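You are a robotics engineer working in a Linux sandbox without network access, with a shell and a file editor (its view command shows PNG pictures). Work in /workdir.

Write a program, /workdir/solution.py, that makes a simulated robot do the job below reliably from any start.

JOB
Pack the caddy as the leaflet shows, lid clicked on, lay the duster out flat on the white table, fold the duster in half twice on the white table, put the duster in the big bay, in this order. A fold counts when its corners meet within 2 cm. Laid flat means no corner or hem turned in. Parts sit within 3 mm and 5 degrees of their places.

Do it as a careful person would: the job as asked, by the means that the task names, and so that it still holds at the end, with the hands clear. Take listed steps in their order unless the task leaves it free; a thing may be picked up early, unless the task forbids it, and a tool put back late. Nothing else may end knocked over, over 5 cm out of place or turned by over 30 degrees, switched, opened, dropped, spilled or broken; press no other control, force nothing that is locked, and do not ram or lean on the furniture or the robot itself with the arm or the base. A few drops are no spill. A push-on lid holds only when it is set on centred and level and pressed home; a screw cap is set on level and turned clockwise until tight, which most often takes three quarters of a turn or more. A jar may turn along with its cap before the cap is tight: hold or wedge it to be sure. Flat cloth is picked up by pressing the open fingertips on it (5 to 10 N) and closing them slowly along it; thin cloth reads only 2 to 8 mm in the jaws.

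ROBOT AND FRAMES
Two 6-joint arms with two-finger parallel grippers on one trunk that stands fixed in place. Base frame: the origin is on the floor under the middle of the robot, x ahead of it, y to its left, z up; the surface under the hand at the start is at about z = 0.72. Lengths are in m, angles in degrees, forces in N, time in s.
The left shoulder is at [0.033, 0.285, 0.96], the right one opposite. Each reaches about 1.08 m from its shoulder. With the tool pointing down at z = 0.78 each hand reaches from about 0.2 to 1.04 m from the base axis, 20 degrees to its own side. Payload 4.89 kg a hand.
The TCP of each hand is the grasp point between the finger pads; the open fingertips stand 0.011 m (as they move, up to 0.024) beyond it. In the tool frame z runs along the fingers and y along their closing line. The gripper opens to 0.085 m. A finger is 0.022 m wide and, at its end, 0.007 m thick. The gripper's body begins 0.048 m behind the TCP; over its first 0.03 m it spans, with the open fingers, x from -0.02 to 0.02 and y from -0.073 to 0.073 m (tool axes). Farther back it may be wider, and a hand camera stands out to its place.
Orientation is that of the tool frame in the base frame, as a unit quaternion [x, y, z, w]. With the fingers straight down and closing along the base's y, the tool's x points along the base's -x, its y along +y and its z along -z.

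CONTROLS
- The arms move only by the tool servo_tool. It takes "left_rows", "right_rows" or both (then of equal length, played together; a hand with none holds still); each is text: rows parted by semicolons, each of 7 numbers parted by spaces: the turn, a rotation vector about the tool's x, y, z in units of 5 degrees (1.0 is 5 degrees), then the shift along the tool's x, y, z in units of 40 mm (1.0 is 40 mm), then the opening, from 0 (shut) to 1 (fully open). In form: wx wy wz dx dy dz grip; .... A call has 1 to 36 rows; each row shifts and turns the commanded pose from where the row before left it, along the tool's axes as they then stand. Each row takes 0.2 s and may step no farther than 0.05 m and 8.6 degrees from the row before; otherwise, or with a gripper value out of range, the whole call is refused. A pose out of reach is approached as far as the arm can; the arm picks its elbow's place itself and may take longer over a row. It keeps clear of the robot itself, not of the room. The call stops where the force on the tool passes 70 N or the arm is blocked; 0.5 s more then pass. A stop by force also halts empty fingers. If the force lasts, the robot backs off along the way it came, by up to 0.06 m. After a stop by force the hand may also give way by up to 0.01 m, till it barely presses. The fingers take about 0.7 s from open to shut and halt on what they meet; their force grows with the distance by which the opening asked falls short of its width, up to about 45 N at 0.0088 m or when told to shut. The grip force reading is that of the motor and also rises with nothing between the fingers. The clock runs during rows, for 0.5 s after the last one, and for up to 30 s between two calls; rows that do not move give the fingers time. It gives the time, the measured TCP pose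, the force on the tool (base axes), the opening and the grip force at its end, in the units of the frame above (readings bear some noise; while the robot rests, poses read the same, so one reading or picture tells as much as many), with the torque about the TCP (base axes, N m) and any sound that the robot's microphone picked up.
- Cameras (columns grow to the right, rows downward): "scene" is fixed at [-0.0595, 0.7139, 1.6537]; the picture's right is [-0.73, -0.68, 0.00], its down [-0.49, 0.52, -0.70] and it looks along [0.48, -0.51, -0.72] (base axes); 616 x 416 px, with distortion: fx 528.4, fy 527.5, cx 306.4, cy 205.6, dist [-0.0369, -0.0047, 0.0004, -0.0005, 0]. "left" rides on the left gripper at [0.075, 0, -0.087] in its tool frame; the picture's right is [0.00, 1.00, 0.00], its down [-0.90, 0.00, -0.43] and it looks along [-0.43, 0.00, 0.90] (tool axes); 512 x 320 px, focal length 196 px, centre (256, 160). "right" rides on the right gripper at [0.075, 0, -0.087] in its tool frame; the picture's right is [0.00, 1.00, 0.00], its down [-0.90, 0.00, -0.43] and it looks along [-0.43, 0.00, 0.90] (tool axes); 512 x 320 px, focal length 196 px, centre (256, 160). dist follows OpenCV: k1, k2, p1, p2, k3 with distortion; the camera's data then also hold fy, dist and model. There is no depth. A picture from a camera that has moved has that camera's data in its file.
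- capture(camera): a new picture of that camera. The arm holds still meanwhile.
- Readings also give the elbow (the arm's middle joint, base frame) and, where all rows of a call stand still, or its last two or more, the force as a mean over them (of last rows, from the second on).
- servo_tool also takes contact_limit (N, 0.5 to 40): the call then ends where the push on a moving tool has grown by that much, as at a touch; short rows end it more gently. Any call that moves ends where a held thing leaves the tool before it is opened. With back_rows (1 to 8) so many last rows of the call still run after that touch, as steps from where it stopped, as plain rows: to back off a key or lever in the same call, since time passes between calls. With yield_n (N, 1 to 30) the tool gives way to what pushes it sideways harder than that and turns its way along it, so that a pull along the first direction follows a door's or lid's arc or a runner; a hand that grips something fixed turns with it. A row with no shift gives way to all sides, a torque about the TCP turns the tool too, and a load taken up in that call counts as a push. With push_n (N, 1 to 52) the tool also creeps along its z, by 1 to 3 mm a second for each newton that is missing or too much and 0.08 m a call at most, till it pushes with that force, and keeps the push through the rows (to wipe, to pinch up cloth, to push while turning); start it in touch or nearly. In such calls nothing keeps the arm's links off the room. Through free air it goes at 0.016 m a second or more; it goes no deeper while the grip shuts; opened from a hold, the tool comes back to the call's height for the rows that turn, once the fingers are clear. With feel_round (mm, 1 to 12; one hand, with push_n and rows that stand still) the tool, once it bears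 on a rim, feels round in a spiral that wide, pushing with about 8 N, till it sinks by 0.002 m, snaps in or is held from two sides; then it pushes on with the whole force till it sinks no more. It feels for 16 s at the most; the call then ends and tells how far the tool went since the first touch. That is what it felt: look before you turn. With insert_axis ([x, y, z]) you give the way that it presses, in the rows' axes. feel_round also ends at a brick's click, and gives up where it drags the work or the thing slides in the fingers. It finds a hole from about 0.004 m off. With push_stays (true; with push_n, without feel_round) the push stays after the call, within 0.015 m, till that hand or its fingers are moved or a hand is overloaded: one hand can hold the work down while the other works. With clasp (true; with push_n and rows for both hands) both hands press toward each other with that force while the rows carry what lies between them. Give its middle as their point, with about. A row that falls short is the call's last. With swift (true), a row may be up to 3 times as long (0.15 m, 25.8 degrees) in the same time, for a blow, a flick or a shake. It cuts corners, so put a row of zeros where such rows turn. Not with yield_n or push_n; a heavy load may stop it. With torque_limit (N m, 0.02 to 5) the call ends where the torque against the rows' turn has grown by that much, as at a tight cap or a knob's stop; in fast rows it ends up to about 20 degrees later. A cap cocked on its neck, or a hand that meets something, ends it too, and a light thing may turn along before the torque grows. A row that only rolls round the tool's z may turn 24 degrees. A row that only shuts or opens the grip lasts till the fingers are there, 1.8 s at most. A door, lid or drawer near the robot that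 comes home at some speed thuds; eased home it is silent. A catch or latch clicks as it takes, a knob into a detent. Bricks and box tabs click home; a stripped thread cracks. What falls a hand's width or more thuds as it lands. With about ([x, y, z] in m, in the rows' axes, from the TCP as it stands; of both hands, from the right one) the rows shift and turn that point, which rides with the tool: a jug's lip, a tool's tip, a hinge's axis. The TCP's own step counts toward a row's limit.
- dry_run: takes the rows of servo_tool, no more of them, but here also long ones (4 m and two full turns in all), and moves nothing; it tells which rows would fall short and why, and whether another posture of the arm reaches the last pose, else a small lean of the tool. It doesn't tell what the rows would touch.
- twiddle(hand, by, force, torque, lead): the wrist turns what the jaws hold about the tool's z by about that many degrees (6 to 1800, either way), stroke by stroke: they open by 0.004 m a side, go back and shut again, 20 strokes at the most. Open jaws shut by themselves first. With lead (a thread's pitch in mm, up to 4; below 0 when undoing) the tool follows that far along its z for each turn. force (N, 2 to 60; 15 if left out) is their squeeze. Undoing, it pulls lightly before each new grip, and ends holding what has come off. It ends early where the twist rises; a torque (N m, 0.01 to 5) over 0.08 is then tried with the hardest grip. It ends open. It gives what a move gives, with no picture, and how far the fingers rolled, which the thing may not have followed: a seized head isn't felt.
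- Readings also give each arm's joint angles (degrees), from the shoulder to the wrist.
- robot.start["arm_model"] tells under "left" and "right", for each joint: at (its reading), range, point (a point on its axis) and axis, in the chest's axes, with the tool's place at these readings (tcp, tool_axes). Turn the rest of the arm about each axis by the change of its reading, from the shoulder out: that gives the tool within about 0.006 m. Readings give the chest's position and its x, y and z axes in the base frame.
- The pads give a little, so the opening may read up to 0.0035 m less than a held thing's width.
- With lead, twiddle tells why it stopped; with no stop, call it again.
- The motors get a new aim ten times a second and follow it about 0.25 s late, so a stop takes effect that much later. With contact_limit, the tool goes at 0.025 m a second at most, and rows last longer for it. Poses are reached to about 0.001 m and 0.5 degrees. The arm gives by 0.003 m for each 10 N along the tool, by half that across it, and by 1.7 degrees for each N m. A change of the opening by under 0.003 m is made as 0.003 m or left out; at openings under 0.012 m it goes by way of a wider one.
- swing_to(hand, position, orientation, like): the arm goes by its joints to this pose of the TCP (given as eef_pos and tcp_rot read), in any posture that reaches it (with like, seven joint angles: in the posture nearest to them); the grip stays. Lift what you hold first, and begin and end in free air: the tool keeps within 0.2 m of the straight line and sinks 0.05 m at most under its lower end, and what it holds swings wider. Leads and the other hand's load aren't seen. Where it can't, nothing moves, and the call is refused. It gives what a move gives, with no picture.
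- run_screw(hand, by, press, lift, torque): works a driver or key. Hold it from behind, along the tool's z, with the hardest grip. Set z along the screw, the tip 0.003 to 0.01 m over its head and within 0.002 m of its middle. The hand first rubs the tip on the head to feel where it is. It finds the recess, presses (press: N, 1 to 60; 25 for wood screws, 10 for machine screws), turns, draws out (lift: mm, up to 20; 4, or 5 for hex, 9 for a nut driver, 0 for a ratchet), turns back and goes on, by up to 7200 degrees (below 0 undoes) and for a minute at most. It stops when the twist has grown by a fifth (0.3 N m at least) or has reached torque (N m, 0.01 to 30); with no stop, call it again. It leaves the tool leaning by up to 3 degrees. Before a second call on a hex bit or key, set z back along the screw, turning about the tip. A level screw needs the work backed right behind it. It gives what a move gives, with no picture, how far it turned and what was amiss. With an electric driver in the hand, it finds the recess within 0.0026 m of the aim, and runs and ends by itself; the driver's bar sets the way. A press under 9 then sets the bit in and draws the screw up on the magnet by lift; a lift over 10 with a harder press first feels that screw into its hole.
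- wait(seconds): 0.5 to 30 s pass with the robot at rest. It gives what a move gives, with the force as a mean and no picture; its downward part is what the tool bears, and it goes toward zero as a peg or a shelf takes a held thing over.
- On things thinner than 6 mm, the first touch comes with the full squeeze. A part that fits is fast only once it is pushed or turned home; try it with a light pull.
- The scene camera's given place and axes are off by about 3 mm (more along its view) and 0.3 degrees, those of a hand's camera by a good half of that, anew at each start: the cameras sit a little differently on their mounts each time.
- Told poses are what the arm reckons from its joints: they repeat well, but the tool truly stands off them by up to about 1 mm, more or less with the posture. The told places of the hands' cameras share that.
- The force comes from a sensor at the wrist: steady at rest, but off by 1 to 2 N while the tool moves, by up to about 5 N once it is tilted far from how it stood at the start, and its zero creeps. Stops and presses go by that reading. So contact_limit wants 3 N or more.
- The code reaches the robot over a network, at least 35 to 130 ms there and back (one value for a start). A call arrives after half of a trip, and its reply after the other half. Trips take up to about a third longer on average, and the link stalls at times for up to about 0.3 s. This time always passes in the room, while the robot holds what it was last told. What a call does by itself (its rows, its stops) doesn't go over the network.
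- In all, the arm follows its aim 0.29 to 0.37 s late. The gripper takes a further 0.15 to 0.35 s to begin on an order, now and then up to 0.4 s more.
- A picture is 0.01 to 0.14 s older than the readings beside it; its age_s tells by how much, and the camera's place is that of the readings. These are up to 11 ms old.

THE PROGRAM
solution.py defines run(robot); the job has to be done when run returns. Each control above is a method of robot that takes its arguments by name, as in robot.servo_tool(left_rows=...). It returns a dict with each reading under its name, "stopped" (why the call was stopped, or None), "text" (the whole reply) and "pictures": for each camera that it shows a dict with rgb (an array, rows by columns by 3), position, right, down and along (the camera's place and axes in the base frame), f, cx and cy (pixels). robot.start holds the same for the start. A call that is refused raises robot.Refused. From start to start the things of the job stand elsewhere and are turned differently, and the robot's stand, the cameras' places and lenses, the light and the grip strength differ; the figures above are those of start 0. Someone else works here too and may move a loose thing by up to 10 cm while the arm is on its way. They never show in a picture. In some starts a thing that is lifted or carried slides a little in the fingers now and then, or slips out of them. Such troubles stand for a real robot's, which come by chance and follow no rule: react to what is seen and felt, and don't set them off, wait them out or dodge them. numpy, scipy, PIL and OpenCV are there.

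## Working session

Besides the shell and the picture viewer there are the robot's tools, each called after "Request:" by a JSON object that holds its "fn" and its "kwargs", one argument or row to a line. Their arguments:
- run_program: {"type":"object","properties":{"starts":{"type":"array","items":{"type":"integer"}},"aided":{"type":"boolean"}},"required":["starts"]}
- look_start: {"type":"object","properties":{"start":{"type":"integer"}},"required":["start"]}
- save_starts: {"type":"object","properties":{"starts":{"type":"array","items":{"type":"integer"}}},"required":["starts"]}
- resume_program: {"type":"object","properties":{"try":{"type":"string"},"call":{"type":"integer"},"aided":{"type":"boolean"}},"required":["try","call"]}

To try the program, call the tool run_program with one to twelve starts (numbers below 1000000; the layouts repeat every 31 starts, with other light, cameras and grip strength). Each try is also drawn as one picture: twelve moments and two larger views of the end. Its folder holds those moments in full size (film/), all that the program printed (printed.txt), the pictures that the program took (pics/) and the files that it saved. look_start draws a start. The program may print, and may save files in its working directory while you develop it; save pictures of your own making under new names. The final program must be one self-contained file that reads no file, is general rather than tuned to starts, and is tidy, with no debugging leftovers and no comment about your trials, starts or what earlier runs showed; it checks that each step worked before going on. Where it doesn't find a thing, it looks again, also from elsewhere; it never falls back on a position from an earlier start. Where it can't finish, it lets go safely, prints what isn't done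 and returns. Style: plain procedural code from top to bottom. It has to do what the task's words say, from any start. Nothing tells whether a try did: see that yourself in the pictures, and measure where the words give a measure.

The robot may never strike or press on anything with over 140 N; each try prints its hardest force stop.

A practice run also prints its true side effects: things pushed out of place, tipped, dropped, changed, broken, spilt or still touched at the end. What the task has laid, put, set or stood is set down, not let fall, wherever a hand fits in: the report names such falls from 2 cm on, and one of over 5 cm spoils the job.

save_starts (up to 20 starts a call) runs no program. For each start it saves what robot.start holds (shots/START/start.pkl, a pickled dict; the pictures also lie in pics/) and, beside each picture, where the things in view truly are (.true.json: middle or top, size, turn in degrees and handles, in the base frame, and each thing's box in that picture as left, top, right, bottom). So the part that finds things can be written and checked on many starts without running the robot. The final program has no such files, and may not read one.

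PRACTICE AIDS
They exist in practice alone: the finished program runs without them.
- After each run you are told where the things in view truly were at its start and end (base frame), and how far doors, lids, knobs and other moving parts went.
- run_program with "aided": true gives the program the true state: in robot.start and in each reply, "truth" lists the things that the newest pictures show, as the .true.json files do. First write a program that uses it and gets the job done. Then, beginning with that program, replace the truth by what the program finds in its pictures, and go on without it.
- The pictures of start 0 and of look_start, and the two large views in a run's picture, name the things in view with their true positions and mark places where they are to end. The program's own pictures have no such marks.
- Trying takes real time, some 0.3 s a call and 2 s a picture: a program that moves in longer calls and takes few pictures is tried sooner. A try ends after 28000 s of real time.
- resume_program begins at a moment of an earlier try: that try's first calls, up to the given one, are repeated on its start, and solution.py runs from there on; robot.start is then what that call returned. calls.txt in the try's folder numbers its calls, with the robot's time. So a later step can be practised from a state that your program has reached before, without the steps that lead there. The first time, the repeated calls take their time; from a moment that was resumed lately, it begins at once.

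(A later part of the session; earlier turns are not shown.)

Request:
{"fn": "run_program", "kwargs": {
  "starts": [372,373,374,375,376,377,378,379,380,385,388,396],
  "aided": true
}}

```text
start 372: the program ran to its end; ended at 806 s after 443 calls; force stops 0; side effects: none; picture: runs/075_start372/film.png
truly, at the start (base frame, m): little wax tin middle [0.292, 0.03, 0.736], turned 120.0 degrees; cork block middle [0.388, 0.03, 0.735], turned -6.0 degrees; dark filler stick middle [0.547, 0.043, 0.755], turned -90.0 degrees; wax brush middle [0.497, 0.043, 0.767], turned -90.0 degrees; red wax lid middle [0.557, -0.063, 0.725], turned 7.0 degrees; duster middle [0.465, -0.226, 0.744], its own corners [[0.505, -0.272, 0.721], [0.454, -0.365, 0.721], [0.537, -0.259, 0.735], [0.399, -0.083, 0.721]], 21% lying open; white table top [0.517, -0.06, 0.72], turned -90.0 degrees; big bay top [0.444, 0.21, 0.725], turned -90.0 degrees; caddy leaflet middle [0.718, 0.28, 0.853], turned -92.0 degrees; brush holder middle [0.522, 0.043, 0.73], turned -90.0 degrees; polishing caddy middle [0.408, 0.21, 0.734], turned -90.0 degrees
truly, at the end (base frame, m): little wax tin middle [0.294, 0.28, 0.742], turned 99.0 degrees; cork block middle [0.294, 0.216, 0.741], turned -90.0 degrees; dark filler stick middle [0.293, 0.167, 0.756], turned 180.0 degrees; wax brush middle [0.293, 0.126, 0.768], turned -110.0 degrees; red wax lid middle [0.294, 0.28, 0.758], turned -14.0 degrees; duster middle [0.344, -0.176, 0.727], its own corners [[0.401, -0.296, 0.727], [0.464, -0.245, 0.721], [0.425, -0.097, 0.721], [0.343, -0.256, 0.722]], 31% lying open; white table top [0.517, -0.06, 0.72], turned -90.0 degrees; big bay top [0.444, 0.209, 0.725], turned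 -90.0 degrees; caddy leaflet middle [0.719, 0.283, 0.853], turned -91.0 degrees; polishing caddy middle [0.408, 0.209, 0.734], turned -90.0 degrees; upright divider middle [0.453, -0.875, 0.768], turned -90.0 degrees
The duster is not folded and put away: the duster would not lie flat.

start 373: the program ran to its end; ended at 1069 s after 565 calls; force stops 0; side effects: none; picture: runs/075_start373/film.png
truly, at the start (base frame, m): little wax tin middle [0.442, 0.018, 0.736], turned 42.0 degrees; cork block middle [0.64, -0.016, 0.735], turned 15.0 degrees; dark filler stick middle [0.754, 0.097, 0.755], turned -88.0 degrees; wax brush middle [0.704, 0.095, 0.767], turned -88.0 degrees; red wax lid middle [0.556, 0.032, 0.725], turned -164.0 degrees; duster middle [0.57, -0.231, 0.751], its own corners [[0.625, -0.23, 0.721], [0.617, -0.347, 0.721], [0.642, -0.243, 0.735], [0.513, -0.122, 0.721]], 17% lying open; white table top [0.667, -0.01, 0.72], turned -90.0 degrees; big bay top [0.594, 0.26, 0.725], turned -90.0 degrees; polishing caddy middle [0.558, 0.26, 0.734], turned -90.0 degrees; brush holder middle [0.729, 0.096, 0.73], turned -88.0 degrees; caddy leaflet middle [0.848, 0.356, 0.853], turned -86.0 degrees
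truly, at the end (base frame, m): little wax tin middle [0.446, 0.328, 0.742], turned 22.0 degrees; cork block middle [0.445, 0.264, 0.741], turned -91.0 degrees; dark filler stick middle [0.444, 0.215, 0.756], turned 178.0 degrees; wax brush middle [0.444, 0.174, 0.768], turned -109.0 degrees; red wax lid middle [0.446, 0.328, 0.758], turned 177.0 degrees; duster middle [0.592, 0.263, 0.729], its own corners [[0.516, 0.34, 0.727], [0.514, 0.328, 0.74], [0.514, 0.338, 0.732], [0.515, 0.339, 0.728]], 26% lying open; white table top [0.667, -0.01, 0.72], turned -90.0 degrees; big bay top [0.595, 0.256, 0.725], turned -90.0 degrees; polishing caddy middle [0.559, 0.256, 0.734], turned -90.0 degrees; corner cap middle [0.438, -0.825, 0.739], turned -90.0 degrees; upright divider middle [0.603, -0.825, 0.768], turned -90.0 degrees
bay [2, 4, 6, 13, 16, 18] z[7, 20, 12, 8] 0.26 0.744

start 374: the program ran to its end; ended at 817 s after 446 calls; force stops 0; side effects: none; picture: runs/075_start374/film.png
truly, at the start (base frame, m): little wax tin middle [0.422, 0.07, 0.736], turned -107.0 degrees; cork block middle [0.63, 0.014, 0.735], turned -127.0 degrees; dark filler stick middle [0.692, 0.105, 0.755], turned -95.0 degrees; wax brush middle [0.642, 0.109, 0.767], turned -95.0 degrees; red wax lid middle [0.546, 0.09, 0.725], turned -95.0 degrees; duster middle [0.549, -0.238, 0.745], its own corners [[0.614, -0.241, 0.722], [0.565, -0.352, 0.721], [0.602, -0.243, 0.773], [0.505, -0.115, 0.721]], 21% lying open; white table top [0.667, -0.01, 0.72], turned -90.0 degrees; big bay top [0.594, 0.26, 0.725], turned -90.0 degrees; polishing caddy middle [0.558, 0.26, 0.734], turned -90.0 degrees; brush holder middle [0.667, 0.107, 0.73], turned -95.0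 degrees; caddy leaflet middle [0.868, 0.345, 0.853], turned -87.0 degrees
truly, at the end (base frame, m): little wax tin middle [0.444, 0.33, 0.742], turned -126.0 degrees; cork block middle [0.443, 0.267, 0.741], turned -90.0 degrees; dark filler stick middle [0.443, 0.217, 0.756], turned 180.0 degrees; wax brush middle [0.443, 0.176, 0.768], turned -115.0 degrees; red wax lid middle [0.444, 0.33, 0.758], turned -114.0 degrees; duster middle [0.594, -0.078, 0.722], its own corners [[0.763, -0.001, 0.721], [0.431, -0.006, 0.721], [0.42, -0.009, 0.721], [0.75, 0.007, 0.725]], 52% lying open; white table top [0.667, -0.01, 0.72], turned -90.0 degrees; big bay top [0.594, 0.259, 0.725], turned -90.0 degrees; polishing caddy middle [0.558, 0.259, 0.734], turned -90.0 degrees; corner cap middle [0.438, -0.825, 0.739], turned -90.0 degrees; upright divider middle [0.603, -0.825, 0.768], turned -90.0 degrees
The duster is not folded and put away: the duster would not lie flat.

start 375: the program ran to its end; ended at 474 s after 252 calls; force stops 0; side effects: wk duster on the floor; picture: runs/075_start375/film.png
truly, at the start (base frame, m): little wax tin middle [0.571, 0.244, 0.736], turned -88.0 degrees; cork block middle [0.653, 0.251, 0.735], turned 77.0 degrees; dark filler stick middle [0.884, 0.192, 0.755], turned -56.0 degrees; wax brush middle [0.843, 0.164, 0.767], turned -56.0 degrees; red wax lid middle [0.675, 0.168, 0.725], turned 48.0 degrees; duster middle [0.675, -0.049, 0.745], its own corners [[0.736, -0.051, 0.721], [0.725, -0.161, 0.721], [0.719, -0.049, 0.765], [0.594, 0.073, 0.725]], 18% lying open; white table top [0.817, 0.14, 0.72], turned -90.0 degrees; big bay top [0.744, 0.41, 0.725], turned -90.0 degrees; polishing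 caddy middle [0.708, 0.41, 0.734], turned -90.0 degrees
truly, at the end (base frame, m): little wax tin middle [0.595, 0.478, 0.742], turned -108.0 degrees; cork block middle [0.595, 0.415, 0.741], turned 90.0 degrees; dark filler stick middle [0.595, 0.366, 0.756], turned 179.0 degrees; wax brush middle [0.595, 0.326, 0.768], turned -76.0 degrees; red wax lid middle [0.595, 0.478, 0.758], turned 27.0 degrees; duster middle [0.551, -0.222, 0.015], its own corners [[0.487, -0.244, 0.001], [0.563, -0.329, 0.008], [0.611, -0.328, 0.009], [0.5, -0.239, 0.0]], 26% lying open; white table top [0.817, 0.14, 0.72], turned -90.0 degrees; big bay top [0.746, 0.409, 0.725], turned -90.0 degrees; corner cap middle [0.588, -0.675, 0.739], turned -90.0 degrees; corner cap middle [0.588, -0.717, 0.739], turned -90.0 degrees; corner cap middle [0.588, -0.759, 0.739], turned -90.0 degrees; corner cap middle [0.588, -0.801, 0.739], turned -90.0 degrees; polishing caddy middle [0.71, 0.409, 0.734], turned -90.0 degrees; upright divider middle [0.753, -0.675, 0.768], turned -90.0 degrees; short divider middle [0.698, -0.775, 0.768], turned 0.0 degrees
The duster is not folded and put away: the duster is not to be seen.

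start 376: the program ran to its end; ended at 817 s after 448 calls; force stops 0; side effects: none; picture: runs/075_start376/film.png
truly, at the start (base frame, m): little wax tin middle [0.748, 0.176, 0.736], turned 82.0 degrees; cork block middle [0.771, 0.092, 0.735], turned -96.0 degrees; dark filler stick middle [0.882, 0.174, 0.755], turned -95.0 degrees; wax brush middle [0.832, 0.178, 0.767], turned -95.0 degrees; red wax lid middle [0.591, 0.178, 0.725], turned 36.0 degrees; duster middle [0.667, -0.084, 0.744], its own corners [[0.697, -0.107, 0.721], [0.642, -0.182, 0.724], [0.736, -0.105, 0.721], [0.676, 0.031, 0.721]], 15% lying open; white table top [0.817, 0.09, 0.72], turned -90.0 degrees; big bay top [0.744, 0.36, 0.725], turned -90.0 degrees; polishing caddy middle [0.708, 0.36, 0.734], turned -90.0 degrees
truly, at the end (base frame, m): little wax tin middle [0.594, 0.429, 0.742], turned 62.0 degrees; cork block middle [0.593, 0.366, 0.741], turned -89.0 degrees; dark filler stick middle [0.593, 0.317, 0.756], turned -180.0 degrees; wax brush middle [0.593, 0.276, 0.768], turned -115.0 degrees; red wax lid middle [0.594, 0.429, 0.758], turned 23.0 degrees; duster middle [0.705, -0.062, 0.721], its own corners [[0.549, -0.229, 0.727], [0.547, 0.103, 0.721], [0.85, 0.105, 0.728], [0.83, -0.218, 0.729]], 88% lying open; white table top [0.817, 0.09, 0.72], turned -90.0 degrees; big bay top [0.744, 0.359, 0.725], turned -90.0 degrees; corner cap middle [0.588, -0.725, 0.739], turned -90.0 degrees; corner cap middle [0.588, -0.767, 0.739], turned -90.0 degrees; corner cap middle [0.588, -0.809, 0.739], turned -90.0 degrees; polishing caddy middle [0.708, 0.359, 0.734], turned -90.0 degrees
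The duster is not folded and put away: the duster would not lie flat.

start 377: the program ran to its end; ended at 781 s after 417 calls; force stops 0; side effects: none; picture: runs/075_start377/film.png
truly, at the start (base frame, m): little wax tin middle [0.57, 0.104, 0.736], turned -103.0 degrees; cork block middle [0.665, 0.08, 0.735], turned 73.0 degrees; dark filler stick middle [0.783, 0.088, 0.755], turned -57.0 degrees; wax brush middle [0.741, 0.06, 0.767], turned -57.0 degrees; red wax lid middle [0.573, -0.015, 0.725], turned 78.0 degrees; duster middle [0.653, -0.205, 0.744], its own corners [[0.705, -0.224, 0.728], [0.655, -0.322, 0.721], [0.651, -0.165, 0.747], [0.668, -0.121, 0.721]], 19% lying open; white table top [0.767, -0.01, 0.72], turned -90.0 degrees; big bay top [0.694, 0.26, 0.725], turned -90.0 degrees; polishing caddy middle [0.658, 0.26, 0.734], turned -90.0 degrees; caddy leaflet middle [0.96, 0.347, 0.853], turned -89.0 degrees; brush holder middle [0.762, 0.074, 0.73], turned -57.0 degrees
truly, at the end (base frame, m): little wax tin middle [0.544, 0.33, 0.742], turned -133.0 degrees; cork block middle [0.544, 0.268, 0.741], turned 90.0 degrees; dark filler stick middle [0.542, 0.218, 0.756], turned 179.0 degrees; wax brush middle [0.542, 0.177, 0.768], turned -80.0 degrees; red wax lid middle [0.544, 0.33, 0.758], turned 58.0 degrees; duster middle [0.664, -0.18, 0.722], its own corners [[0.791, -0.35, 0.722], [0.502, -0.331, 0.736], [0.514, -0.006, 0.721], [0.835, -0.048, 0.736]], 90% lying open; white table top [0.767, -0.01, 0.72], turned -90.0 degrees; big bay top [0.694, 0.26, 0.725], turned -90.0 degrees; corner cap middle [0.538, -0.825, 0.739], turned -90.0 degrees; polishing caddy middle [0.658, 0.26, 0.734],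 turned -90.0 degrees
The duster is not folded and put away: the duster would not lie flat.

start 378: the program ran to its end; ended at 179 s after 99 calls; force stops 0; side effects: none; picture: runs/075_start378/film.png
truly, at the start (base frame, m): little wax tin middle [0.734, 0.093, 0.736], turned 93.0 degrees; cork block middle [0.645, 0.155, 0.735], turned -141.0 degrees; dark filler stick middle [0.879, 0.121, 0.755], turned -80.0 degrees; wax brush middle [0.83, 0.112, 0.767], turned -80.0 degrees; red wax lid middle [0.918, 0.012, 0.725], turned 179.0 degrees; duster middle [0.748, -0.14, 0.746], its own corners [[0.792, -0.145, 0.721], [0.767, -0.24, 0.721], [0.771, -0.121, 0.777], [0.688, -0.072, 0.721]], 18% lying open; white table top [0.817, 0.04, 0.72], turned -90.0 degrees; big bay top [0.744, 0.31, 0.725], turned -90.0 degrees; polishing caddy middle [0.708, 0.31, 0.734], turned -90.0 degrees; brush holder middle [0.854, 0.117, 0.73], turned -80.0 degrees
truly, at the end (base frame, m): little wax tin middle [0.596, 0.38, 0.742], turned 73.0 degrees; cork block middle [0.596, 0.317, 0.741], turned -90.0 degrees; dark filler stick middle [0.595, 0.268, 0.756], turned 179.0 degrees; wax brush middle [0.595, 0.227, 0.768], turned -100.0 degrees; red wax lid middle [0.596, 0.38, 0.758], turned 179.0 degrees; duster middle [0.748, -0.14, 0.746], its own corners [[0.792, -0.145, 0.721], [0.767, -0.24, 0.721], [0.771, -0.121, 0.777], [0.688, -0.072, 0.721]], 18% lying open; white table top [0.817, 0.04, 0.72], turned -90.0 degrees; big bay top [0.746, 0.31, 0.725], turned -90.0 degrees; corner cap middle [0.588, -0.775, 0.739], turned -90.0 degrees; corner cap middle [0.588, -0.817, 0.739], turned -90.0 degrees
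The duster is not folded and put away: there is no room on the table for the duster.

start 379: the program ran to its end; ended at 894 s after 449 calls; force stops 0; side effects: none; picture: runs/075_start379/film.png
truly, at the start (base frame, m): little wax tin middle [0.734, 0.097, 0.736], turned 61.0 degrees; cork block middle [0.642, 0.094, 0.735], turned 65.0 degrees; dark filler stick middle [0.901, 0.135, 0.755], turned -94.0 degrees; wax brush middle [0.851, 0.138, 0.767], turned -94.0 degrees; red wax lid middle [0.865, 0.046, 0.725], turned -33.0 degrees; duster middle [0.757, -0.152, 0.744], its own corners [[0.805, -0.179, 0.721], [0.717, -0.244, 0.721], [0.774, -0.133, 0.776], [0.766, -0.041, 0.721]], 19% lying open; white table top [0.867, 0.04, 0.72], turned -90.0 degrees; big bay top [0.794, 0.31, 0.725], turned -90.0 degrees; polishing caddy middle [0.758, 0.31, 0.734], turned -90.0 degrees
truly, at the end (base frame, m): little wax tin middle [0.645, 0.38, 0.742], turned 41.0 degrees; cork block middle [0.643, 0.317, 0.741], turned 90.0 degrees; dark filler stick middle [0.644, 0.269, 0.756], turned 179.0 degrees; wax brush middle [0.643, 0.227, 0.768], turned -114.0 degrees; red wax lid middle [0.645, 0.38, 0.758], turned -53.0 degrees; duster middle [0.793, 0.311, 0.73], its own corners [[0.712, 0.392, 0.728], [0.709, 0.382, 0.728], [0.713, 0.384, 0.727], [0.729, 0.375, 0.73]], 26% lying open; white table top [0.867, 0.04, 0.72], turned -90.0 degrees; big bay top [0.795, 0.31, 0.725], turned -90.0 degrees; corner cap middle [0.638, -0.775, 0.739], turned -90.0 degrees
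bay [5, 8, 10, 19, 21, 24] z[8, 8, 7, 10] 0.26 0.753

start 380: the program ran to its end; ended at 674 s after 342 calls; force stops 0; side effects: none; picture: runs/075_start380/film.png
truly, at the start (base frame, m): little wax tin middle [0.549, 0.104, 0.736], turned 88.0 degrees; cork block middle [0.708, 0.112, 0.735], turned 80.0 degrees; dark filler stick middle [0.766, 0.188, 0.755], turned -89.0 degrees; wax brush middle [0.716, 0.187, 0.767], turned -89.0 degrees; red wax lid middle [0.604, 0.201, 0.725], turned 96.0 degrees; duster middle [0.643, -0.107, 0.746], its own corners [[0.693, -0.136, 0.721], [0.62, -0.224, 0.721], [0.704, -0.142, 0.756], [0.601, 0.011, 0.721]], 21% lying open; white table top [0.767, 0.09, 0.72], turned -90.0 degrees; big bay top [0.694, 0.36, 0.725], turned -90.0 degrees; polishing caddy middle [0.658, 0.36, 0.734], turned -90.0 degrees; caddy leaflet middle [0.98, 0.427, 0.853], turned -90.0 degrees; brush holder middle [0.741, 0.188, 0.73], turned -89.0 degrees
truly, at the end (base frame, m): little wax tin middle [0.544, 0.429, 0.742], turned 66.0 degrees; cork block middle [0.544, 0.365, 0.741], turned 90.0 degrees; dark filler stick middle [0.543, 0.316, 0.756], turned 180.0 degrees; wax brush middle [0.544, 0.276, 0.768], turned -111.0 degrees; red wax lid middle [0.544, 0.429, 0.758], turned 80.0 degrees; duster middle [0.692, 0.37, 0.729], its own corners [[0.614, 0.438, 0.73], [0.609, 0.442, 0.729], [0.609, 0.44, 0.728], [0.612, 0.435, 0.727]], 26% lying open; white table top [0.767, 0.09, 0.72], turned -90.0 degrees; big bay top [0.695, 0.359, 0.725], turned -90.0 degrees; corner cap middle [0.538, -0.725, 0.739], turned -90.0 degrees; corner cap middle [0.538, -0.767, 0.739], turned -90.0 degrees; polishing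 caddy middle [0.659, 0.359, 0.734], turned -90.0 degrees; corner cap middle [0.538, -0.809, 0.739], turned -90.0 degrees; upright divider middle [0.703, -0.725, 0.768], turned -90.0 degrees; corner cap middle [0.538, -0.851, 0.739], turned -90.0 degrees; short divider middle [0.648, -0.825, 0.768], turned 0.0 degrees
bay [2, 5, 6, 6, 6, 8] z[10, 9, 8, 7] 0.26 0.754

start 385: the program ran to its end; ended at 830 s after 432 calls; force stops 0; side effects: none; picture: runs/075_start385/film.png
truly, at the start (base frame, m): little wax tin middle [0.407, -0.058, 0.736], turned 60.0 degrees; cork block middle [0.551, 0.048, 0.735], turned 82.0 degrees; dark filler stick middle [0.673, 0.044, 0.755], turned -82.0 degrees; wax brush middle [0.623, 0.037, 0.767], turned -82.0 degrees; red wax lid middle [0.59, -0.051, 0.725], turned 153.0 degrees; duster middle [0.461, -0.231, 0.744], its own corners [[0.506, -0.261, 0.721], [0.442, -0.334, 0.721], [0.481, -0.208, 0.774], [0.446, -0.104, 0.721]], 24% lying open; white table top [0.617, -0.06, 0.72], turned -90.0 degrees; big bay top [0.544, 0.21, 0.725], turned -90.0 degrees; caddy leaflet middle [0.804, 0.307, 0.853], turned -91.0 degrees; brush holder middle [0.648, 0.041, 0.73], turned -82.0 degrees; polishing caddy middle [0.508, 0.21, 0.734], turned -90.0 degrees
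truly, at the end (base frame, m): little wax tin middle [0.395, 0.276, 0.742], turned 46.0 degrees; cork block middle [0.395, 0.214, 0.741], turned 90.0 degrees; dark filler stick middle [0.394, 0.165, 0.756], turned 179.0 degrees; wax brush middle [0.395, 0.124, 0.768], turned -101.0 degrees; red wax lid middle [0.395, 0.276, 0.758], turned 130.0 degrees; duster middle [0.542, -0.152, 0.721], its own corners [[0.369, -0.091, 0.721], [0.696, -0.063, 0.728], [0.7, -0.059, 0.732], [0.375, -0.089, 0.725]], 51% lying open; white table top [0.617, -0.06, 0.72], turned -90.0 degrees; big bay top [0.545, 0.207, 0.725], turned -90.0 degrees; polishing caddy middle [0.509, 0.207, 0.734], turned -90.0 degrees; upright divider middle [0.553, -0.875, 0.768], turned -90.0 degrees
The duster is not folded and put away: the duster would not lie flat.

start 388: the program ran to its end; ended at 860 s after 446 calls; force stops 0; side effects: none; picture: runs/075_start388/film.png
truly, at the start (base frame, m): little wax tin middle [0.578, 0.037, 0.736], turned -177.0 degrees; cork block middle [0.708, 0.021, 0.735], turned -122.0 degrees; dark filler stick middle [0.86, 0.042, 0.755], turned -70.0 degrees; wax brush middle [0.813, 0.025, 0.767], turned -70.0 degrees; red wax lid middle [0.661, 0.105, 0.725], turned -94.0 degrees; duster middle [0.719, -0.206, 0.743], its own corners [[0.763, -0.251, 0.721], [0.694, -0.304, 0.721], [0.762, -0.173, 0.776], [0.746, -0.117, 0.721]], 18% lying open; white table top [0.817, -0.01, 0.72], turned -90.0 degrees; big bay top [0.744, 0.26, 0.725], turned -90.0 degrees; polishing caddy middle [0.708, 0.26, 0.734], turned -90.0 degrees; caddy leaflet middle [1.015, 0.345, 0.853], turned -88.0 degrees; brush holder middle [0.837,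 0.034, 0.73], turned -70.0 degrees
truly, at the end (base frame, m): little wax tin middle [0.594, 0.33, 0.742], turned 163.0 degrees; cork block middle [0.594, 0.266, 0.741], turned -90.0 degrees; dark filler stick middle [0.593, 0.218, 0.756], turned 180.0 degrees; wax brush middle [0.593, 0.176, 0.768], turned -90.0 degrees; red wax lid middle [0.594, 0.33, 0.758], turned -144.0 degrees; duster middle [0.719, -0.096, 0.723], its own corners [[0.619, -0.107, 0.723], [0.626, -0.113, 0.738], [0.605, -0.097, 0.721], [0.605, -0.1, 0.721]], 27% lying open; white table top [0.817, -0.01, 0.72], turned -90.0 degrees; big bay top [0.744, 0.26, 0.725], turned -90.0 degrees; corner cap middle [0.588, -0.825, 0.739], turned -90.0 degrees
The duster is not folded and put away: the duster would not lie flat.

start 396: the program ran to its end; ended at 824 s after 421 calls; force stops 0; side effects: none; picture: runs/075_start396/film.png
truly, at the start (base frame, m): little wax tin middle [0.568, 0.054, 0.736], turned -95.0 degrees; cork block middle [0.707, 0.044, 0.735], turned -112.0 degrees; dark filler stick middle [0.839, -0.007, 0.755], turned -61.0 degrees; wax brush middle [0.795, -0.031, 0.767], turned -61.0 degrees; red wax lid middle [0.578, -0.019, 0.725], turned 2.0 degrees; duster middle [0.71, -0.283, 0.748], its own corners [[0.767, -0.275, 0.724], [0.752, -0.372, 0.721], [0.733, -0.253, 0.776], [0.647, -0.234, 0.725]], 17% lying open; white table top [0.817, -0.06, 0.72], turned -90.0 degrees; big bay top [0.744, 0.21, 0.725], turned -90.0 degrees; polishing caddy middle [0.708, 0.21, 0.734], turned -90.0 degrees; caddy leaflet middle [1.014, 0.282, 0.853], turned -91.0 degrees
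truly, at the end (base frame, m): little wax tin middle [0.596, 0.279, 0.742], turned -103.0 degrees; cork block middle [0.595, 0.216, 0.741], turned -90.0 degrees; dark filler stick middle [0.595, 0.168, 0.756], turned 180.0 degrees; wax brush middle [0.593, 0.127, 0.768], turned -80.0 degrees; red wax lid middle [0.596, 0.279, 0.758], turned -19.0 degrees; duster middle [0.704, -0.251, 0.721], its own corners [[0.543, -0.084, 0.721], [0.546, -0.416, 0.725], [0.828, -0.415, 0.724], [0.821, -0.086, 0.723]], 89% lying open; white table top [0.817, -0.06, 0.72], turned -90.0 degrees; big bay top [0.745, 0.209, 0.725], turned -90.0 degrees
The duster is not folded and put away: the duster would not lie flat.
```

```bash
cd /workdir; for s in 372 373 374 375 376 377 378 379 380 385 388 396; do echo "== $s"; grep -E "^(MEET|TROUBLE|CHECK|SCOOP|VARIANT)" runs/075_start$s/log.txt | cut -c1-150; done
```

```text
== 372
MEET flat [327, 328, 331, 335, 463, 470] z[1, 1, 4, 17] 0.98 0.737
VARIANT 1
CHECK 1 [0.0017, 0.0028, 0.0019, 0.0102] [0.0004, 0.0028, 0.0072, 0.0029] [0.0017, 0.0016, 0.0015, 0.0006]
MEET fold1 [16, 29, 317, 320, 335, 339] z[5, 1, 3, 1] 0.5 0.738
CHECK 2 [0.0023, 0.0103, 0.0226, 0.0239] [0.0098, 0.0125, 0.0112, 0.0028] [0.0014, 0.0025, 0.0024, 0.0007]
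MEET fold2 [13, 28, 40, 48, 50, 50] z[5, 1, 1, 2] 0.28 0.74
TROUBLE the corners did not meet in fold 2
MEET trouble [13, 28, 40, 48, 50, 50] z[5, 1, 1, 2] 0.28 0.74
== 373
MEET flat [327, 334, 335, 335, 470, 472] z[12, 4, 9, 1] 1.0 0.733
VARIANT 0
CHECK 1 [0.0031, 0.0044, 0.0066, 0.0073] [0.0066, 0.0023, 0.0018, 0.0054] [0.0011, 0.0021, 0.0006, 0.0018]
MEET fold1 [4, 8, 332, 333, 336, 337] z[1, 1, 9, 1] 0.51 0.729
SCOOP 2 0.002
CHECK 2 [0.0031, 0.0046, 0.0058, 0.009] [0.0011, 0.0006, 0.0018, 0.0035] [0.0017, 0.0006, 0.0008, 0.0022]
MEET fold2 [3, 4, 5, 17, 19, 21] z[1, 16, 2, 1] 0.25 0.749
SCOOP 4 0.0032
MEET bay [2, 4, 6, 13, 16, 18] z[7, 20, 12, 8] 0.26 0.744
== 374
MEET flat [321, 321, 332, 333, 452, 471] z[9, 20, 1, 6] 1.0 0.74
VARIANT 0
CHECK 1 [-0.0021, 0.0029, 0.001, 0.0153] [0.0121, 0.0114, 0.008, 0.0026] [0.0026, 0.0025, 0.0014, 0.0009]
MEET fold1 [12, 16, 321, 333, 334, 345] z[1, 1, 1, 5] 0.51 0.735
SCOOP 2 0.0016
TROUBLE the duster's edge was not caught
MEET trouble [16, 18, 320, 332, 333, 345] z[1, 0, 12, 6] 0.51 0.736
== 375
MEET flat [329, 330, 333, 336, 465, 474] z[1, 5, 9, 14] 0.99 0.734
VARIANT 1
TROUBLE the arm did not get where it was sent (stopped in row 18 (left hand): the held thing left the tool; the commanded pose is now the measured one
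MEET trouble [2, 6, 318, 320, 320, 322] z[-138, 5, 1, -139] 0.32 0.751
== 376
MEET flat [311, 324, 325, 327, 454, 456] z[16, 1, 1, 10] 0.96 0.736
VARIANT 1
CHECK 1 [0.0019, 0.0022, 0.0029, 0.0048] [0.0063, 0.0061, 0.0004, 0.0005] [0.0019, 0.0015, 0.0029, 0.0008]
MEET fold1 [2, 15, 332, 333, 334, 335] z[16, 2, 1, 1] 0.51 0.736
TROUBLE the duster would not lie at the table's edge
MEET trouble [2, 20, 326, 327, 327, 328] z[17, 2, 1, -3] 0.51 0.737
== 377
== 378
== 379
MEET flat [330, 332, 334, 336, 468, 474] z[2, 1, 10, 1] 1.0 0.731
VARIANT 0
CHECK 1 [0.0018, 0.0021, 0.0054, 0.0065] [0.005, 0.0019, 0.0009, 0.0043] [0.0008, 0.0017, 0.001, 0.0015]
MEET fold1 [4, 5, 332, 335, 336, 339] z[5, 1, 1, 1] 0.51 0.727
SCOOP 2 0.0019
CHECK 2 [-0.0003, 0.0013, 0.0093, 0.0107] [0.0011, 0.0007, 0.0035, 0.0022] [0.0017, 0.0045, 0.001, 0.0007]
MEET fold2 [3, 9, 12, 19, 20, 24] z[3, 1, 1, 10] 0.26 0.75
SCOOP 4 0.0037
MEET bay [5, 8, 10, 19, 21, 24] z[8, 8, 7, 10] 0.26 0.753
== 380
MEET flat [331, 334, 335, 336, 472, 472] z[7, 1, 1, 1] 0.99 0.727
VARIANT 0
CHECK 1 [0.0013, 0.0025, 0.0017, 0.005] [0.0079, 0.0006, 0.0017, 0.0035] [0.0009, 0.0011, 0.0009, 0.0015]
MEET fold1 [5, 7, 331, 334, 336, 339] z[1, 1, 2, 1] 0.52 0.736
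SCOOP 2 0.002
CHECK 2 [-0.0004, 0.0011, 0.0047, 0.0056] [0.0061, 0.0023, 0.0024, 0.0015] [0.0008, 0.0012, 0.0008, 0.0009]
MEET fold2 [1, 5, 5, 8, 8, 8] z[7, 3, 2, 1] 0.27 0.751
SCOOP 4 0.0032
MEET bay [2, 5, 6, 6, 6, 8] z[10, 9, 8, 7] 0.26 0.754
== 385
MEET flat [320, 327, 330, 333, 458, 468] z[11, 1, 1, 3] 0.98 0.733
VARIANT 1
CHECK 1 [0.0006, 0.0016, -0.003, 0.0038] [0.0058, 0.0062, 0.0021, 0.0001] [0.0021, 0.001, 0.0028, 0.0007]
MEET fold1 [6, 8, 325, 330, 330, 335] z[1, 8, 12, 5] 0.51 0.732
TROUBLE the duster would not lie at the table's edge
MEET trouble [7, 8, 316, 319, 322, 325] z[0, 8, 12, 5] 0.51 0.732
== 388
MEET flat [324, 325, 329, 330, 462, 463] z[1, 12, 1, 1] 0.98 0.732
VARIANT 1
CHECK 1 [0.0024, 0.0026, 0.0024, 0.0062] [0.006, 0.0009, 0.0017, 0.005] [0.0016, 0.0022, 0.001, 0.0021]
MEET fold1 [8, 9, 328, 329, 335, 336] z[9, 1, 1, 1] 0.52 0.731
SCOOP 2 0.002
CHECK 2 [0.0042, 0.0081, 0.0126, 0.0143] [0.0003, 0.0006, 0.0017, 0.0023] [0.0036, 0.0008, 0.0008, 0.0007]
MEET fold2 [4, 17, 18, 20, 30, 32] z[3, 18, 1, 1] 0.27 0.741
SCOOP 4 0.0027
TROUBLE the duster's edge was not caught
MEET trouble [6, 7, 13, 16, 17, 18] z[20, 21, 26, 32] 0.26 0.752
== 396
```

```bash
cd /workdir; for s in 373 374 376 379 380 385 388; do echo "== $s"; grep -E "^(OVER|EDGE|NEAR|FAR|CORNER|SAY)" runs/075_start$s/log.txt | cut -c1-170; done
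```

```text
== 373
EDGE -0.0031
OVER 0.3374 0.0643 -3.1878
OVER 0.3374 0.0015 1.1864
NEAR [0.3442, -0.0164] [[0.345, -0.018, 0.72], [0.345, -0.019, 0.729]]
NEAR [0.3449, -0.0166]
FAR [0.6828, -0.0103] [[0.679, -0.008, 0.721], [0.675, -0.008, 0.721]]
FAR [0.6788, -0.0083] 0.0135 35
CORNER 138.3623 [-0.1594, -0.0082] [0.6946, -0.0106] [0.6885, -0.0097, 0.725]
SAY edge   (337 -107 -2) (349 -115 16) (342 -109 2) (339 -111 0) top 0.747 spread 23 1000.1
CORNER -4.6652 [-0.0032, 0.0034] [0.3396, -0.1094] [0.3418, -0.1105, 0.724]
SAY ready  (337 -107 -2) (349 -115 16) (342 -109 2) (339 -111 0) top 0.747 spread 23 1030.8
SAY under  (347 -107 21) (354 -116 25) (348 -111 22) (348 -111 21) top 0.747 spread 12 1033.2
SAY scoop  (346 -108 25) (348 -116 26) (346 -111 27) (347 -111 25) top 0.748 spread 8 1037.4
SAY hang   (706 145 283) (701 138 282) (705 143 284) (704 143 283) top 1.004 spread 9 1046.5
SAY land   (529 324 36) (524 317 37) (527 323 38) (527 322 37) top 0.758 spread 9 1052.5
== 374
EDGE -0.004
OVER 0.3437 0.0556 -2.0442
OVER 0.3437 0.0003 1.0505
NEAR [0.3421, -0.0049] [[0.345, -0.01, 0.721], [0.356, -0.005, 0.72]]
NEAR [0.347, -0.0049]
== 376
EDGE -0.0036
OVER 0.3357 0.059 2.4064
OVER 0.3357 -0.0001 6.9096
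OVER 0.3357 -0.0065 4.6539
== 379
EDGE -0.0038
OVER 0.3352 0.0644 -2.5505
OVER 0.3352 0.0019 0.8936
NEAR [0.5476, 0.0313] [[0.544, 0.028, 0.725], [0.547, 0.029, 0.72]]
NEAR [0.5526, 0.0303]
FAR [0.8802, 0.0362] [[0.873, 0.038, 0.721], [0.877, 0.038, 0.721]]
FAR [0.8771, 0.0372] 0.0123 -10
CORNER 139.9995 [-0.1597, 0.0021] [0.9041, 0.0341] [0.895, 0.0322, 0.7238]
SAY edge   (537 -51 3) (545 -61 2) (542 -58 0) (561 -52 9) top 0.746 spread 25 825.4
CORNER -4.076 [-0.0044, 0.0013] [0.5399, -0.0496] [0.5462, -0.0555, 0.7235]
SAY ready  (537 -51 3) (545 -61 2) (542 -58 1) (562 -53 4) top 0.746 spread 25 853.9
SAY under  (544 -50 24) (550 -60 18) (549 -58 17) (562 -51 11) top 0.746 spread 22 856.4
SAY scoop  (542 -51 30) (547 -60 22) (548 -58 19) (553 -48 13) top 0.75 spread 20 860.8
SAY hang   (904 201 286) (898 195 279) (900 197 276) (908 203 268) top 1.006 spread 19 870.1
SAY land   (725 378 39) (722 370 33) (725 371 30) (735 373 24) top 0.759 spread 19 876.2
== 380
EDGE -0.004
OVER 0.3319 0.0721 -2.2098
OVER 0.3319 0.0019 0.1672
NEAR [0.4492, 0.0791] [[0.443, 0.072, 0.711], [0.444, 0.078, 0.719]]
NEAR [0.44, 0.0762]
FAR [0.7767, 0.0785] [[0.771, 0.083, 0.721], [0.776, 0.083, 0.721]]
FAR [0.7727, 0.0805] 0.0131 10
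CORNER 135.6706 [-0.1444, 0.0073] [0.774, 0.0787] [0.7737, 0.0818, 0.7232]
SAY edge   (441 -5 6) (435 -6 1) (434 -6 -1) (439 -9 -3) top 0.745 spread 10 606.5
CORNER -5.377 [-0.0042, 0.0019] [0.4397, -0.0059] [0.4372, -0.0065, 0.7208]
SAY ready  (441 -5 6) (435 -6 1) (434 -6 -1) (439 -9 -3) top 0.745 spread 10 634.7
SAY under  (448 -6 25) (445 -6 27) (445 -6 24) (447 -8 20) top 0.747 spread 8 637.2
SAY scoop  (446 -5 27) (444 -5 30) (446 -8 25) (448 -8 21) top 0.75 spread 10 641.6
SAY hang   (804 250 286) (804 251 290) (802 249 285) (802 250 280) top 1.01 spread 10 650.9
SAY land   (626 426 38) (625 428 41) (624 425 37) (627 424 32) top 0.761 spread 10 657.0
== 385
EDGE -0.0039
OVER 0.3373 0.0653 0.5284
OVER 0.3373 -0.0027 7.0636
OVER 0.3373 -0.0081 5.4246
== 388
EDGE -0.0032
OVER 0.3365 0.0667 -5.1323
OVER 0.3365 0.003 1.3701
NEAR [0.4984, -0.08] [[0.498, -0.083, 0.72], [0.499, -0.087, 0.729]]
NEAR [0.4987, -0.081]
FAR [0.8333, -0.0712] [[0.825, -0.069, 0.721], [0.832, -0.072, 0.721]]
FAR [0.8283, -0.0702] 0.013 10
CORNER 138.81 [-0.1557, 0.0596] [0.8496, -0.0732] [0.8385, -0.0735, 0.7258]
SAY edge   (502 -106 2) (507 -111 17) (485 -95 -2) (486 -99 -2) top 0.74 spread 33 797.1
CORNER -4.1236 [-0.0016, 0.0015] [0.4875, -0.0962] [0.495, -0.1028, 0.7238]
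SAY ready  (502 -106 2) (507 -111 17) (485 -95 -2) (486 -99 -2) top 0.74 spread 33 828.2
SAY under  (504 -106 15) (510 -111 23) (496 -96 23) (494 -99 26) top 0.746 spread 21 830.7
```

```bash
cd /workdir; cat src/e_duster_look.py; sed -n 283,345p src/f_duster.py
```

```text
# ---------------------------------------------------------------- seeing the duster

DUSTER_SIDE = 0.33
CLOTH_Z = TABLE_Z + 0.002


def yellowness(colour):
    """About 0 on the table and 1 on the duster."""
    red, green, blue = np.moveaxis(colour, -1, 0)
    depth = (green - blue) / (green + blue + 0.05)
    hue = (red - green) / np.maximum(red - blue, 0.02)
    return np.clip(depth / 0.6, 0, 1) * np.clip((0.5 - hue) / 0.1, 0, 1)


def duster_outline(views, middle, half=0.36, z=CLOTH_Z, enough=0.4):
    """The duster's outline on the table as points 1 mm apart, anticlockwise; None if it does not show."""
    grid = make_grid(middle - half, middle + half, 0.001)
    least, seen = np.ones(grid["shape"], np.float32), np.zeros(grid["shape"], bool)
    for view in views:
        colour, shown = from_above(view, grid, z)
        least = np.where(shown, np.minimum(least, yellowness(colour)), least)
        seen |= shown
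    mask = (cv2.GaussianBlur(least * seen, (0, 0), 1.0) > enough).astype(np.uint8)
    contours = cv2.findContours(mask, cv2.RETR_EXTERNAL, cv2.CHAIN_APPROX_NONE)[0]
    if not contours or max(map(cv2.contourArea, contours)) < 14000 * half:
        return None
    contour = max(contours, key=cv2.contourArea)
    points = ndimage.gaussian_filter1d(grid_places(grid, contour[:, 0, ::-1]), 1.5, axis=0, mode="wrap")
    points = points if signed_area(points) > 0 else points[::-1]
    closed = np.vstack([points, points[:1]])
    run = np.concatenate([[0], np.cumsum(np.linalg.norm(np.diff(closed, axis=0), axis=1))])
    return np.stack([np.interp(np.arange(0, run[-1], 0.001), run, c) for c in closed.T], 1)


def signed_area(points):
    following = np.roll(points, -1, axis=0)
    return 0.5 * float(np.sum(points[:, 0] * following[:, 1] - points[:, 1] * following[:, 0]))


def fit_line(points):
    """A line's middle, its direction from the first point to the last, and the worst misfit."""
    middle = points.mean(0)
    direction = np.linalg.svd(points - middle, full_matrices=False)[2][0]
    direction = direction * np.sign(direction @ (points[-1] - points[0]))
    return middle, direction, float(np.abs((points - middle) @ leftward(direction)).max())


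def crossing(a, along_a, b, along_b):
    return a + along_a * ((b - a) @ leftward(along_b)) / (along_a @ leftward(along_b))


def outline_corners(outline):
    """The outline's points that jut out, each with its angle, its bluntness and its two hems."""
    count = len(outline)
    before, after = np.roll(outline, 16, axis=0) - outline, np.roll(outline, -16, axis=0) - outline
    angles = np.degrees(np.arctan2(after[:, 0] * before[:, 1] - after[:, 1] * before[:, 0], (after * before).sum(1))) % 360
    corners = []
    for i in np.flatnonzero((angles == ndimage.minimum_filter1d(angles, 25, mode="wrap")) & (angles < 150)):
        sides = [outline[(i + way * np.arange(min(320, count // 2))) % count] for way in (1, -1)]
        lines = [fit_line(side[4:28]) for side in sides]
        angle = (heading(lines[1][1]) - heading(lines[0][1])) % 360
        if not 15 < angle < 160:
            continue
        tip = crossing(*lines[0][:2], *lines[1][:2])
        hems = [next((n for n in range(20, len(side), 5) if fit_line(side[4:n])[2] > 0.0025), len(side)) / 1000 for side in sides]
        corners.append({"index": i, "point": outline[i], "tip": tip, "angle": angle, "out": -unit(lines[0][1] + lines[1][1]),
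                        "blunt": float(np.linalg.norm(outline - tip, axis=1).min()), "crooked": max(lines[0][2], lines[1][2]),
                        "hems": hems, "ways": [lines[0][1], lines[1][1]]})
    return corners


def fit_sheet(outline):
    """The four-sided figure that the outline follows, and how far the cloth falls short of it."""
    box = cv2.boxPoints(cv2.minAreaRect(outline.astype(np.float32))).astype(float)
    corners = box if signed_area(box) > 0 else box[::-1]
    for band in (0.03, 0.012, 0.006):
        lines = []
        for a, b in zip(corners, np.roll(corners, -1, axis=0)):
            along, across = (outline - a) @ unit(b - a) / length(b - a), (outline - a) @ leftward(unit(b - a))
            near = (along > 0.1) & (along < 0.9) & (np.abs(across) < band)
            lines.append(fit_line(outline[near][np.argsort(along[near])])[:2] if near.sum() > 30 else (a, unit(b - a)))
        fitted = np.array([crossing(*lines[i - 1], *lines[i]) for i in range(4)])
        if np.abs(fitted - corners).max() < 0.04:
            corners = fitted
    following = np.roll(corners, -1, axis=0)
    hems = [a + np.linspace(0.15, 0.85, 30)[:, None] * (b - a) for a, b in zip(corners, following)]
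    return {"corners": corners, "middle": corners.mean(0), "sides": np.linalg.norm(following - corners, axis=1),
            "area": signed_area(outline), "outline": outline,
            "tips": np.array([outline[np.argmax(outline @ out)] + 0.003 * out for out in map(unit, corners - corners.mean(0))]),
            "corner gaps": np.array([np.linalg.norm(outline - c, axis=1).min() for c in corners]),
            "hem gaps": np.array([np.linalg.norm(outline[:, None] - hem, axis=2).min(0).max() for hem in hems])}
    play(robot, {hand: sweep(hand, p, places[hand], 0.0, 0.04, 0.008) for hand, p in ends.items()})
    go(robot, {hand: leaned_to_reach(hand, raised(where(hand), 0.05)) for hand in ends}, 0.03)
    for hand in ends: snap(robot, hand)  # dev
    for hand, place in places.items():
        if 0 < span_of(lay) < 0.25:
            go(robot, {other: leaned_to_reach(other, shifted(raised(p, 0.06), unit((p - ends[hand])[:2]) * 0.1)) for other, p in ends.items()}, 0.03)
        stroke_flat(robot, hand, ends[hand], dict(stroke_over(place["at"], place["out"], lay["stroke"]), floor=lay["floor"]))


def tip_over(robot, lay):
    """Open the jaws forward and lay the pleat that stands in them down with the rear fingers."""
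    ends = {hand: where(hand) for hand in lay["grips"]}
    places = {hand: {"at": tips(hand)[:2], "out": stroke_way(lay, hand), "step": 0.0} for hand in ends}
    for hand in ends: snap(robot, hand)  # dev
    play(robot, {hand: sweep(hand, p, places[hand], 0.0, 0.04, 0.008) for hand, p in ends.items()})
    arc = [(0.0, 0.014), (0.011, 0.013), (0.02, 0.006), (0.024, -0.003)]
    go(robot, {hand: [raised(shifted(where(hand), places[hand]["out"] * ahead), up) for ahead, up in arc] for hand in ends}, 0.02, speed=0.04, rest=1)
    go(robot, {hand: leaned_to_reach(hand, raised(where(hand), 0.06)) for hand in ends}, 0.03)
    for hand in ends: snap(robot, hand)  # dev


def drop_everything(robot):
    """Put down whatever cloth is held, and lift the hands."""
    holding = [hand for hand in HANDS if 0.0005 < width(hand) and now["opening"][hand] < 0.001]
    if any(tips(hand)[2] > TABLE_Z + 0.04 for hand in holding):
        way = now["spot"] + [0.12, 0.0] - np.mean([tips(hand)[:2] for hand in holding], axis=0)
        routes = {hand: [where(hand), leaned_to_reach(hand, shifted(where(hand), way))] if hand in holding else
                  [leaned_to_reach(hand, at_height(where(hand), max(0.92, where(hand)[2]))), rest_pose(hand)] for hand in HANDS}
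        move(robot, routes, speed=0.15)
        move(robot, {hand: where(hand) + [-0.22, 0, min(0.0, TABLE_Z + 0.018 - tips(hand)[2]), 0, 0, 0] for hand in holding}, speed=0.15)
        now["duster"] = now["spot"]
    set_jaws(robot, HANDS, 0.06, 2)
    move(robot, {hand: leaned_to_reach(hand, at_height(where(hand), max(0.86, where(hand)[2]))) for hand in HANDS})


# ---------------------------------------------------------------- laying the duster out

def overhead(robot, spot, height=0.5, yaw=0.0, slant=0.0, hand="right"):
    routes = {other: viewpoint(hand, spot, height, yaw, slant) if other == hand else rest_pose(other) for other in HANDS}
    go(robot, {other: [leaned_to_reach(other, at_height(where(other), max(where(other)[2], min(p[2], 0.92)))), p] for other, p in routes.items()},
       0.03, opening=FULL_OPEN, rest=2)
    return snap(robot, hand)


def find_work_spot(robot):
    """Note where the white table is clear, and the middle of a clear stretch that is as near to both arms as can be."""
    caddy = now["places"]["caddy"][:2]
    grid = make_grid(caddy + [-0.45, -1.0], caddy + [0.55, -0.13], 0.005)
    clear = np.zeros(grid["shape"], bool)
    for ahead in (-0.08, 0.16):
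        colour, seen = from_above(overhead(robot, caddy + [ahead, -0.46]), grid, TABLE_Z)
        white = (np.abs(depth_and_hue(colour)[0]) < 0.13) & (colour.mean(-1) > 0.45)
        clear |= seen & (white | ndimage.binary_dilation(yellowness(colour) > 0.5, iterations=3))
    clear = ndimage.binary_fill_holes(clear) & ~ndimage.binary_opening(~clear, iterations=2)
    now["heap"], now["clear"] = None, (grid, clear)
    for room in ((84, 88), (80, 80), (72, 72)):
        spots = grid_places(grid)[ndimage.minimum_filter(clear, room, mode="constant")]
        if len(spots):
            now["spot"] = now["duster"] = spots[np.argmin(np.linalg.norm(spots - [0.47, 0.1], axis=1))]
            line = now["spot"] - np.outer(np.arange(0.0, 0.5, 0.002), [1.0, 0.0])
            now["edge"] = np.median([line[np.argmax(grid_sample(grid, clear, line + [0.0, aside]) < 0.5), 0] for aside in (-0.15, 0.0, 0.15)])
            log("SPOT", now["edge"] - TRUTH.get("white table", {"top": [0, 0]})["top"][0] + 0.304, now["spot"], now["spot"] - TRUTH.get("white table", {"top": [0, 0]})["top"][:2], room)  # dev
            return
```

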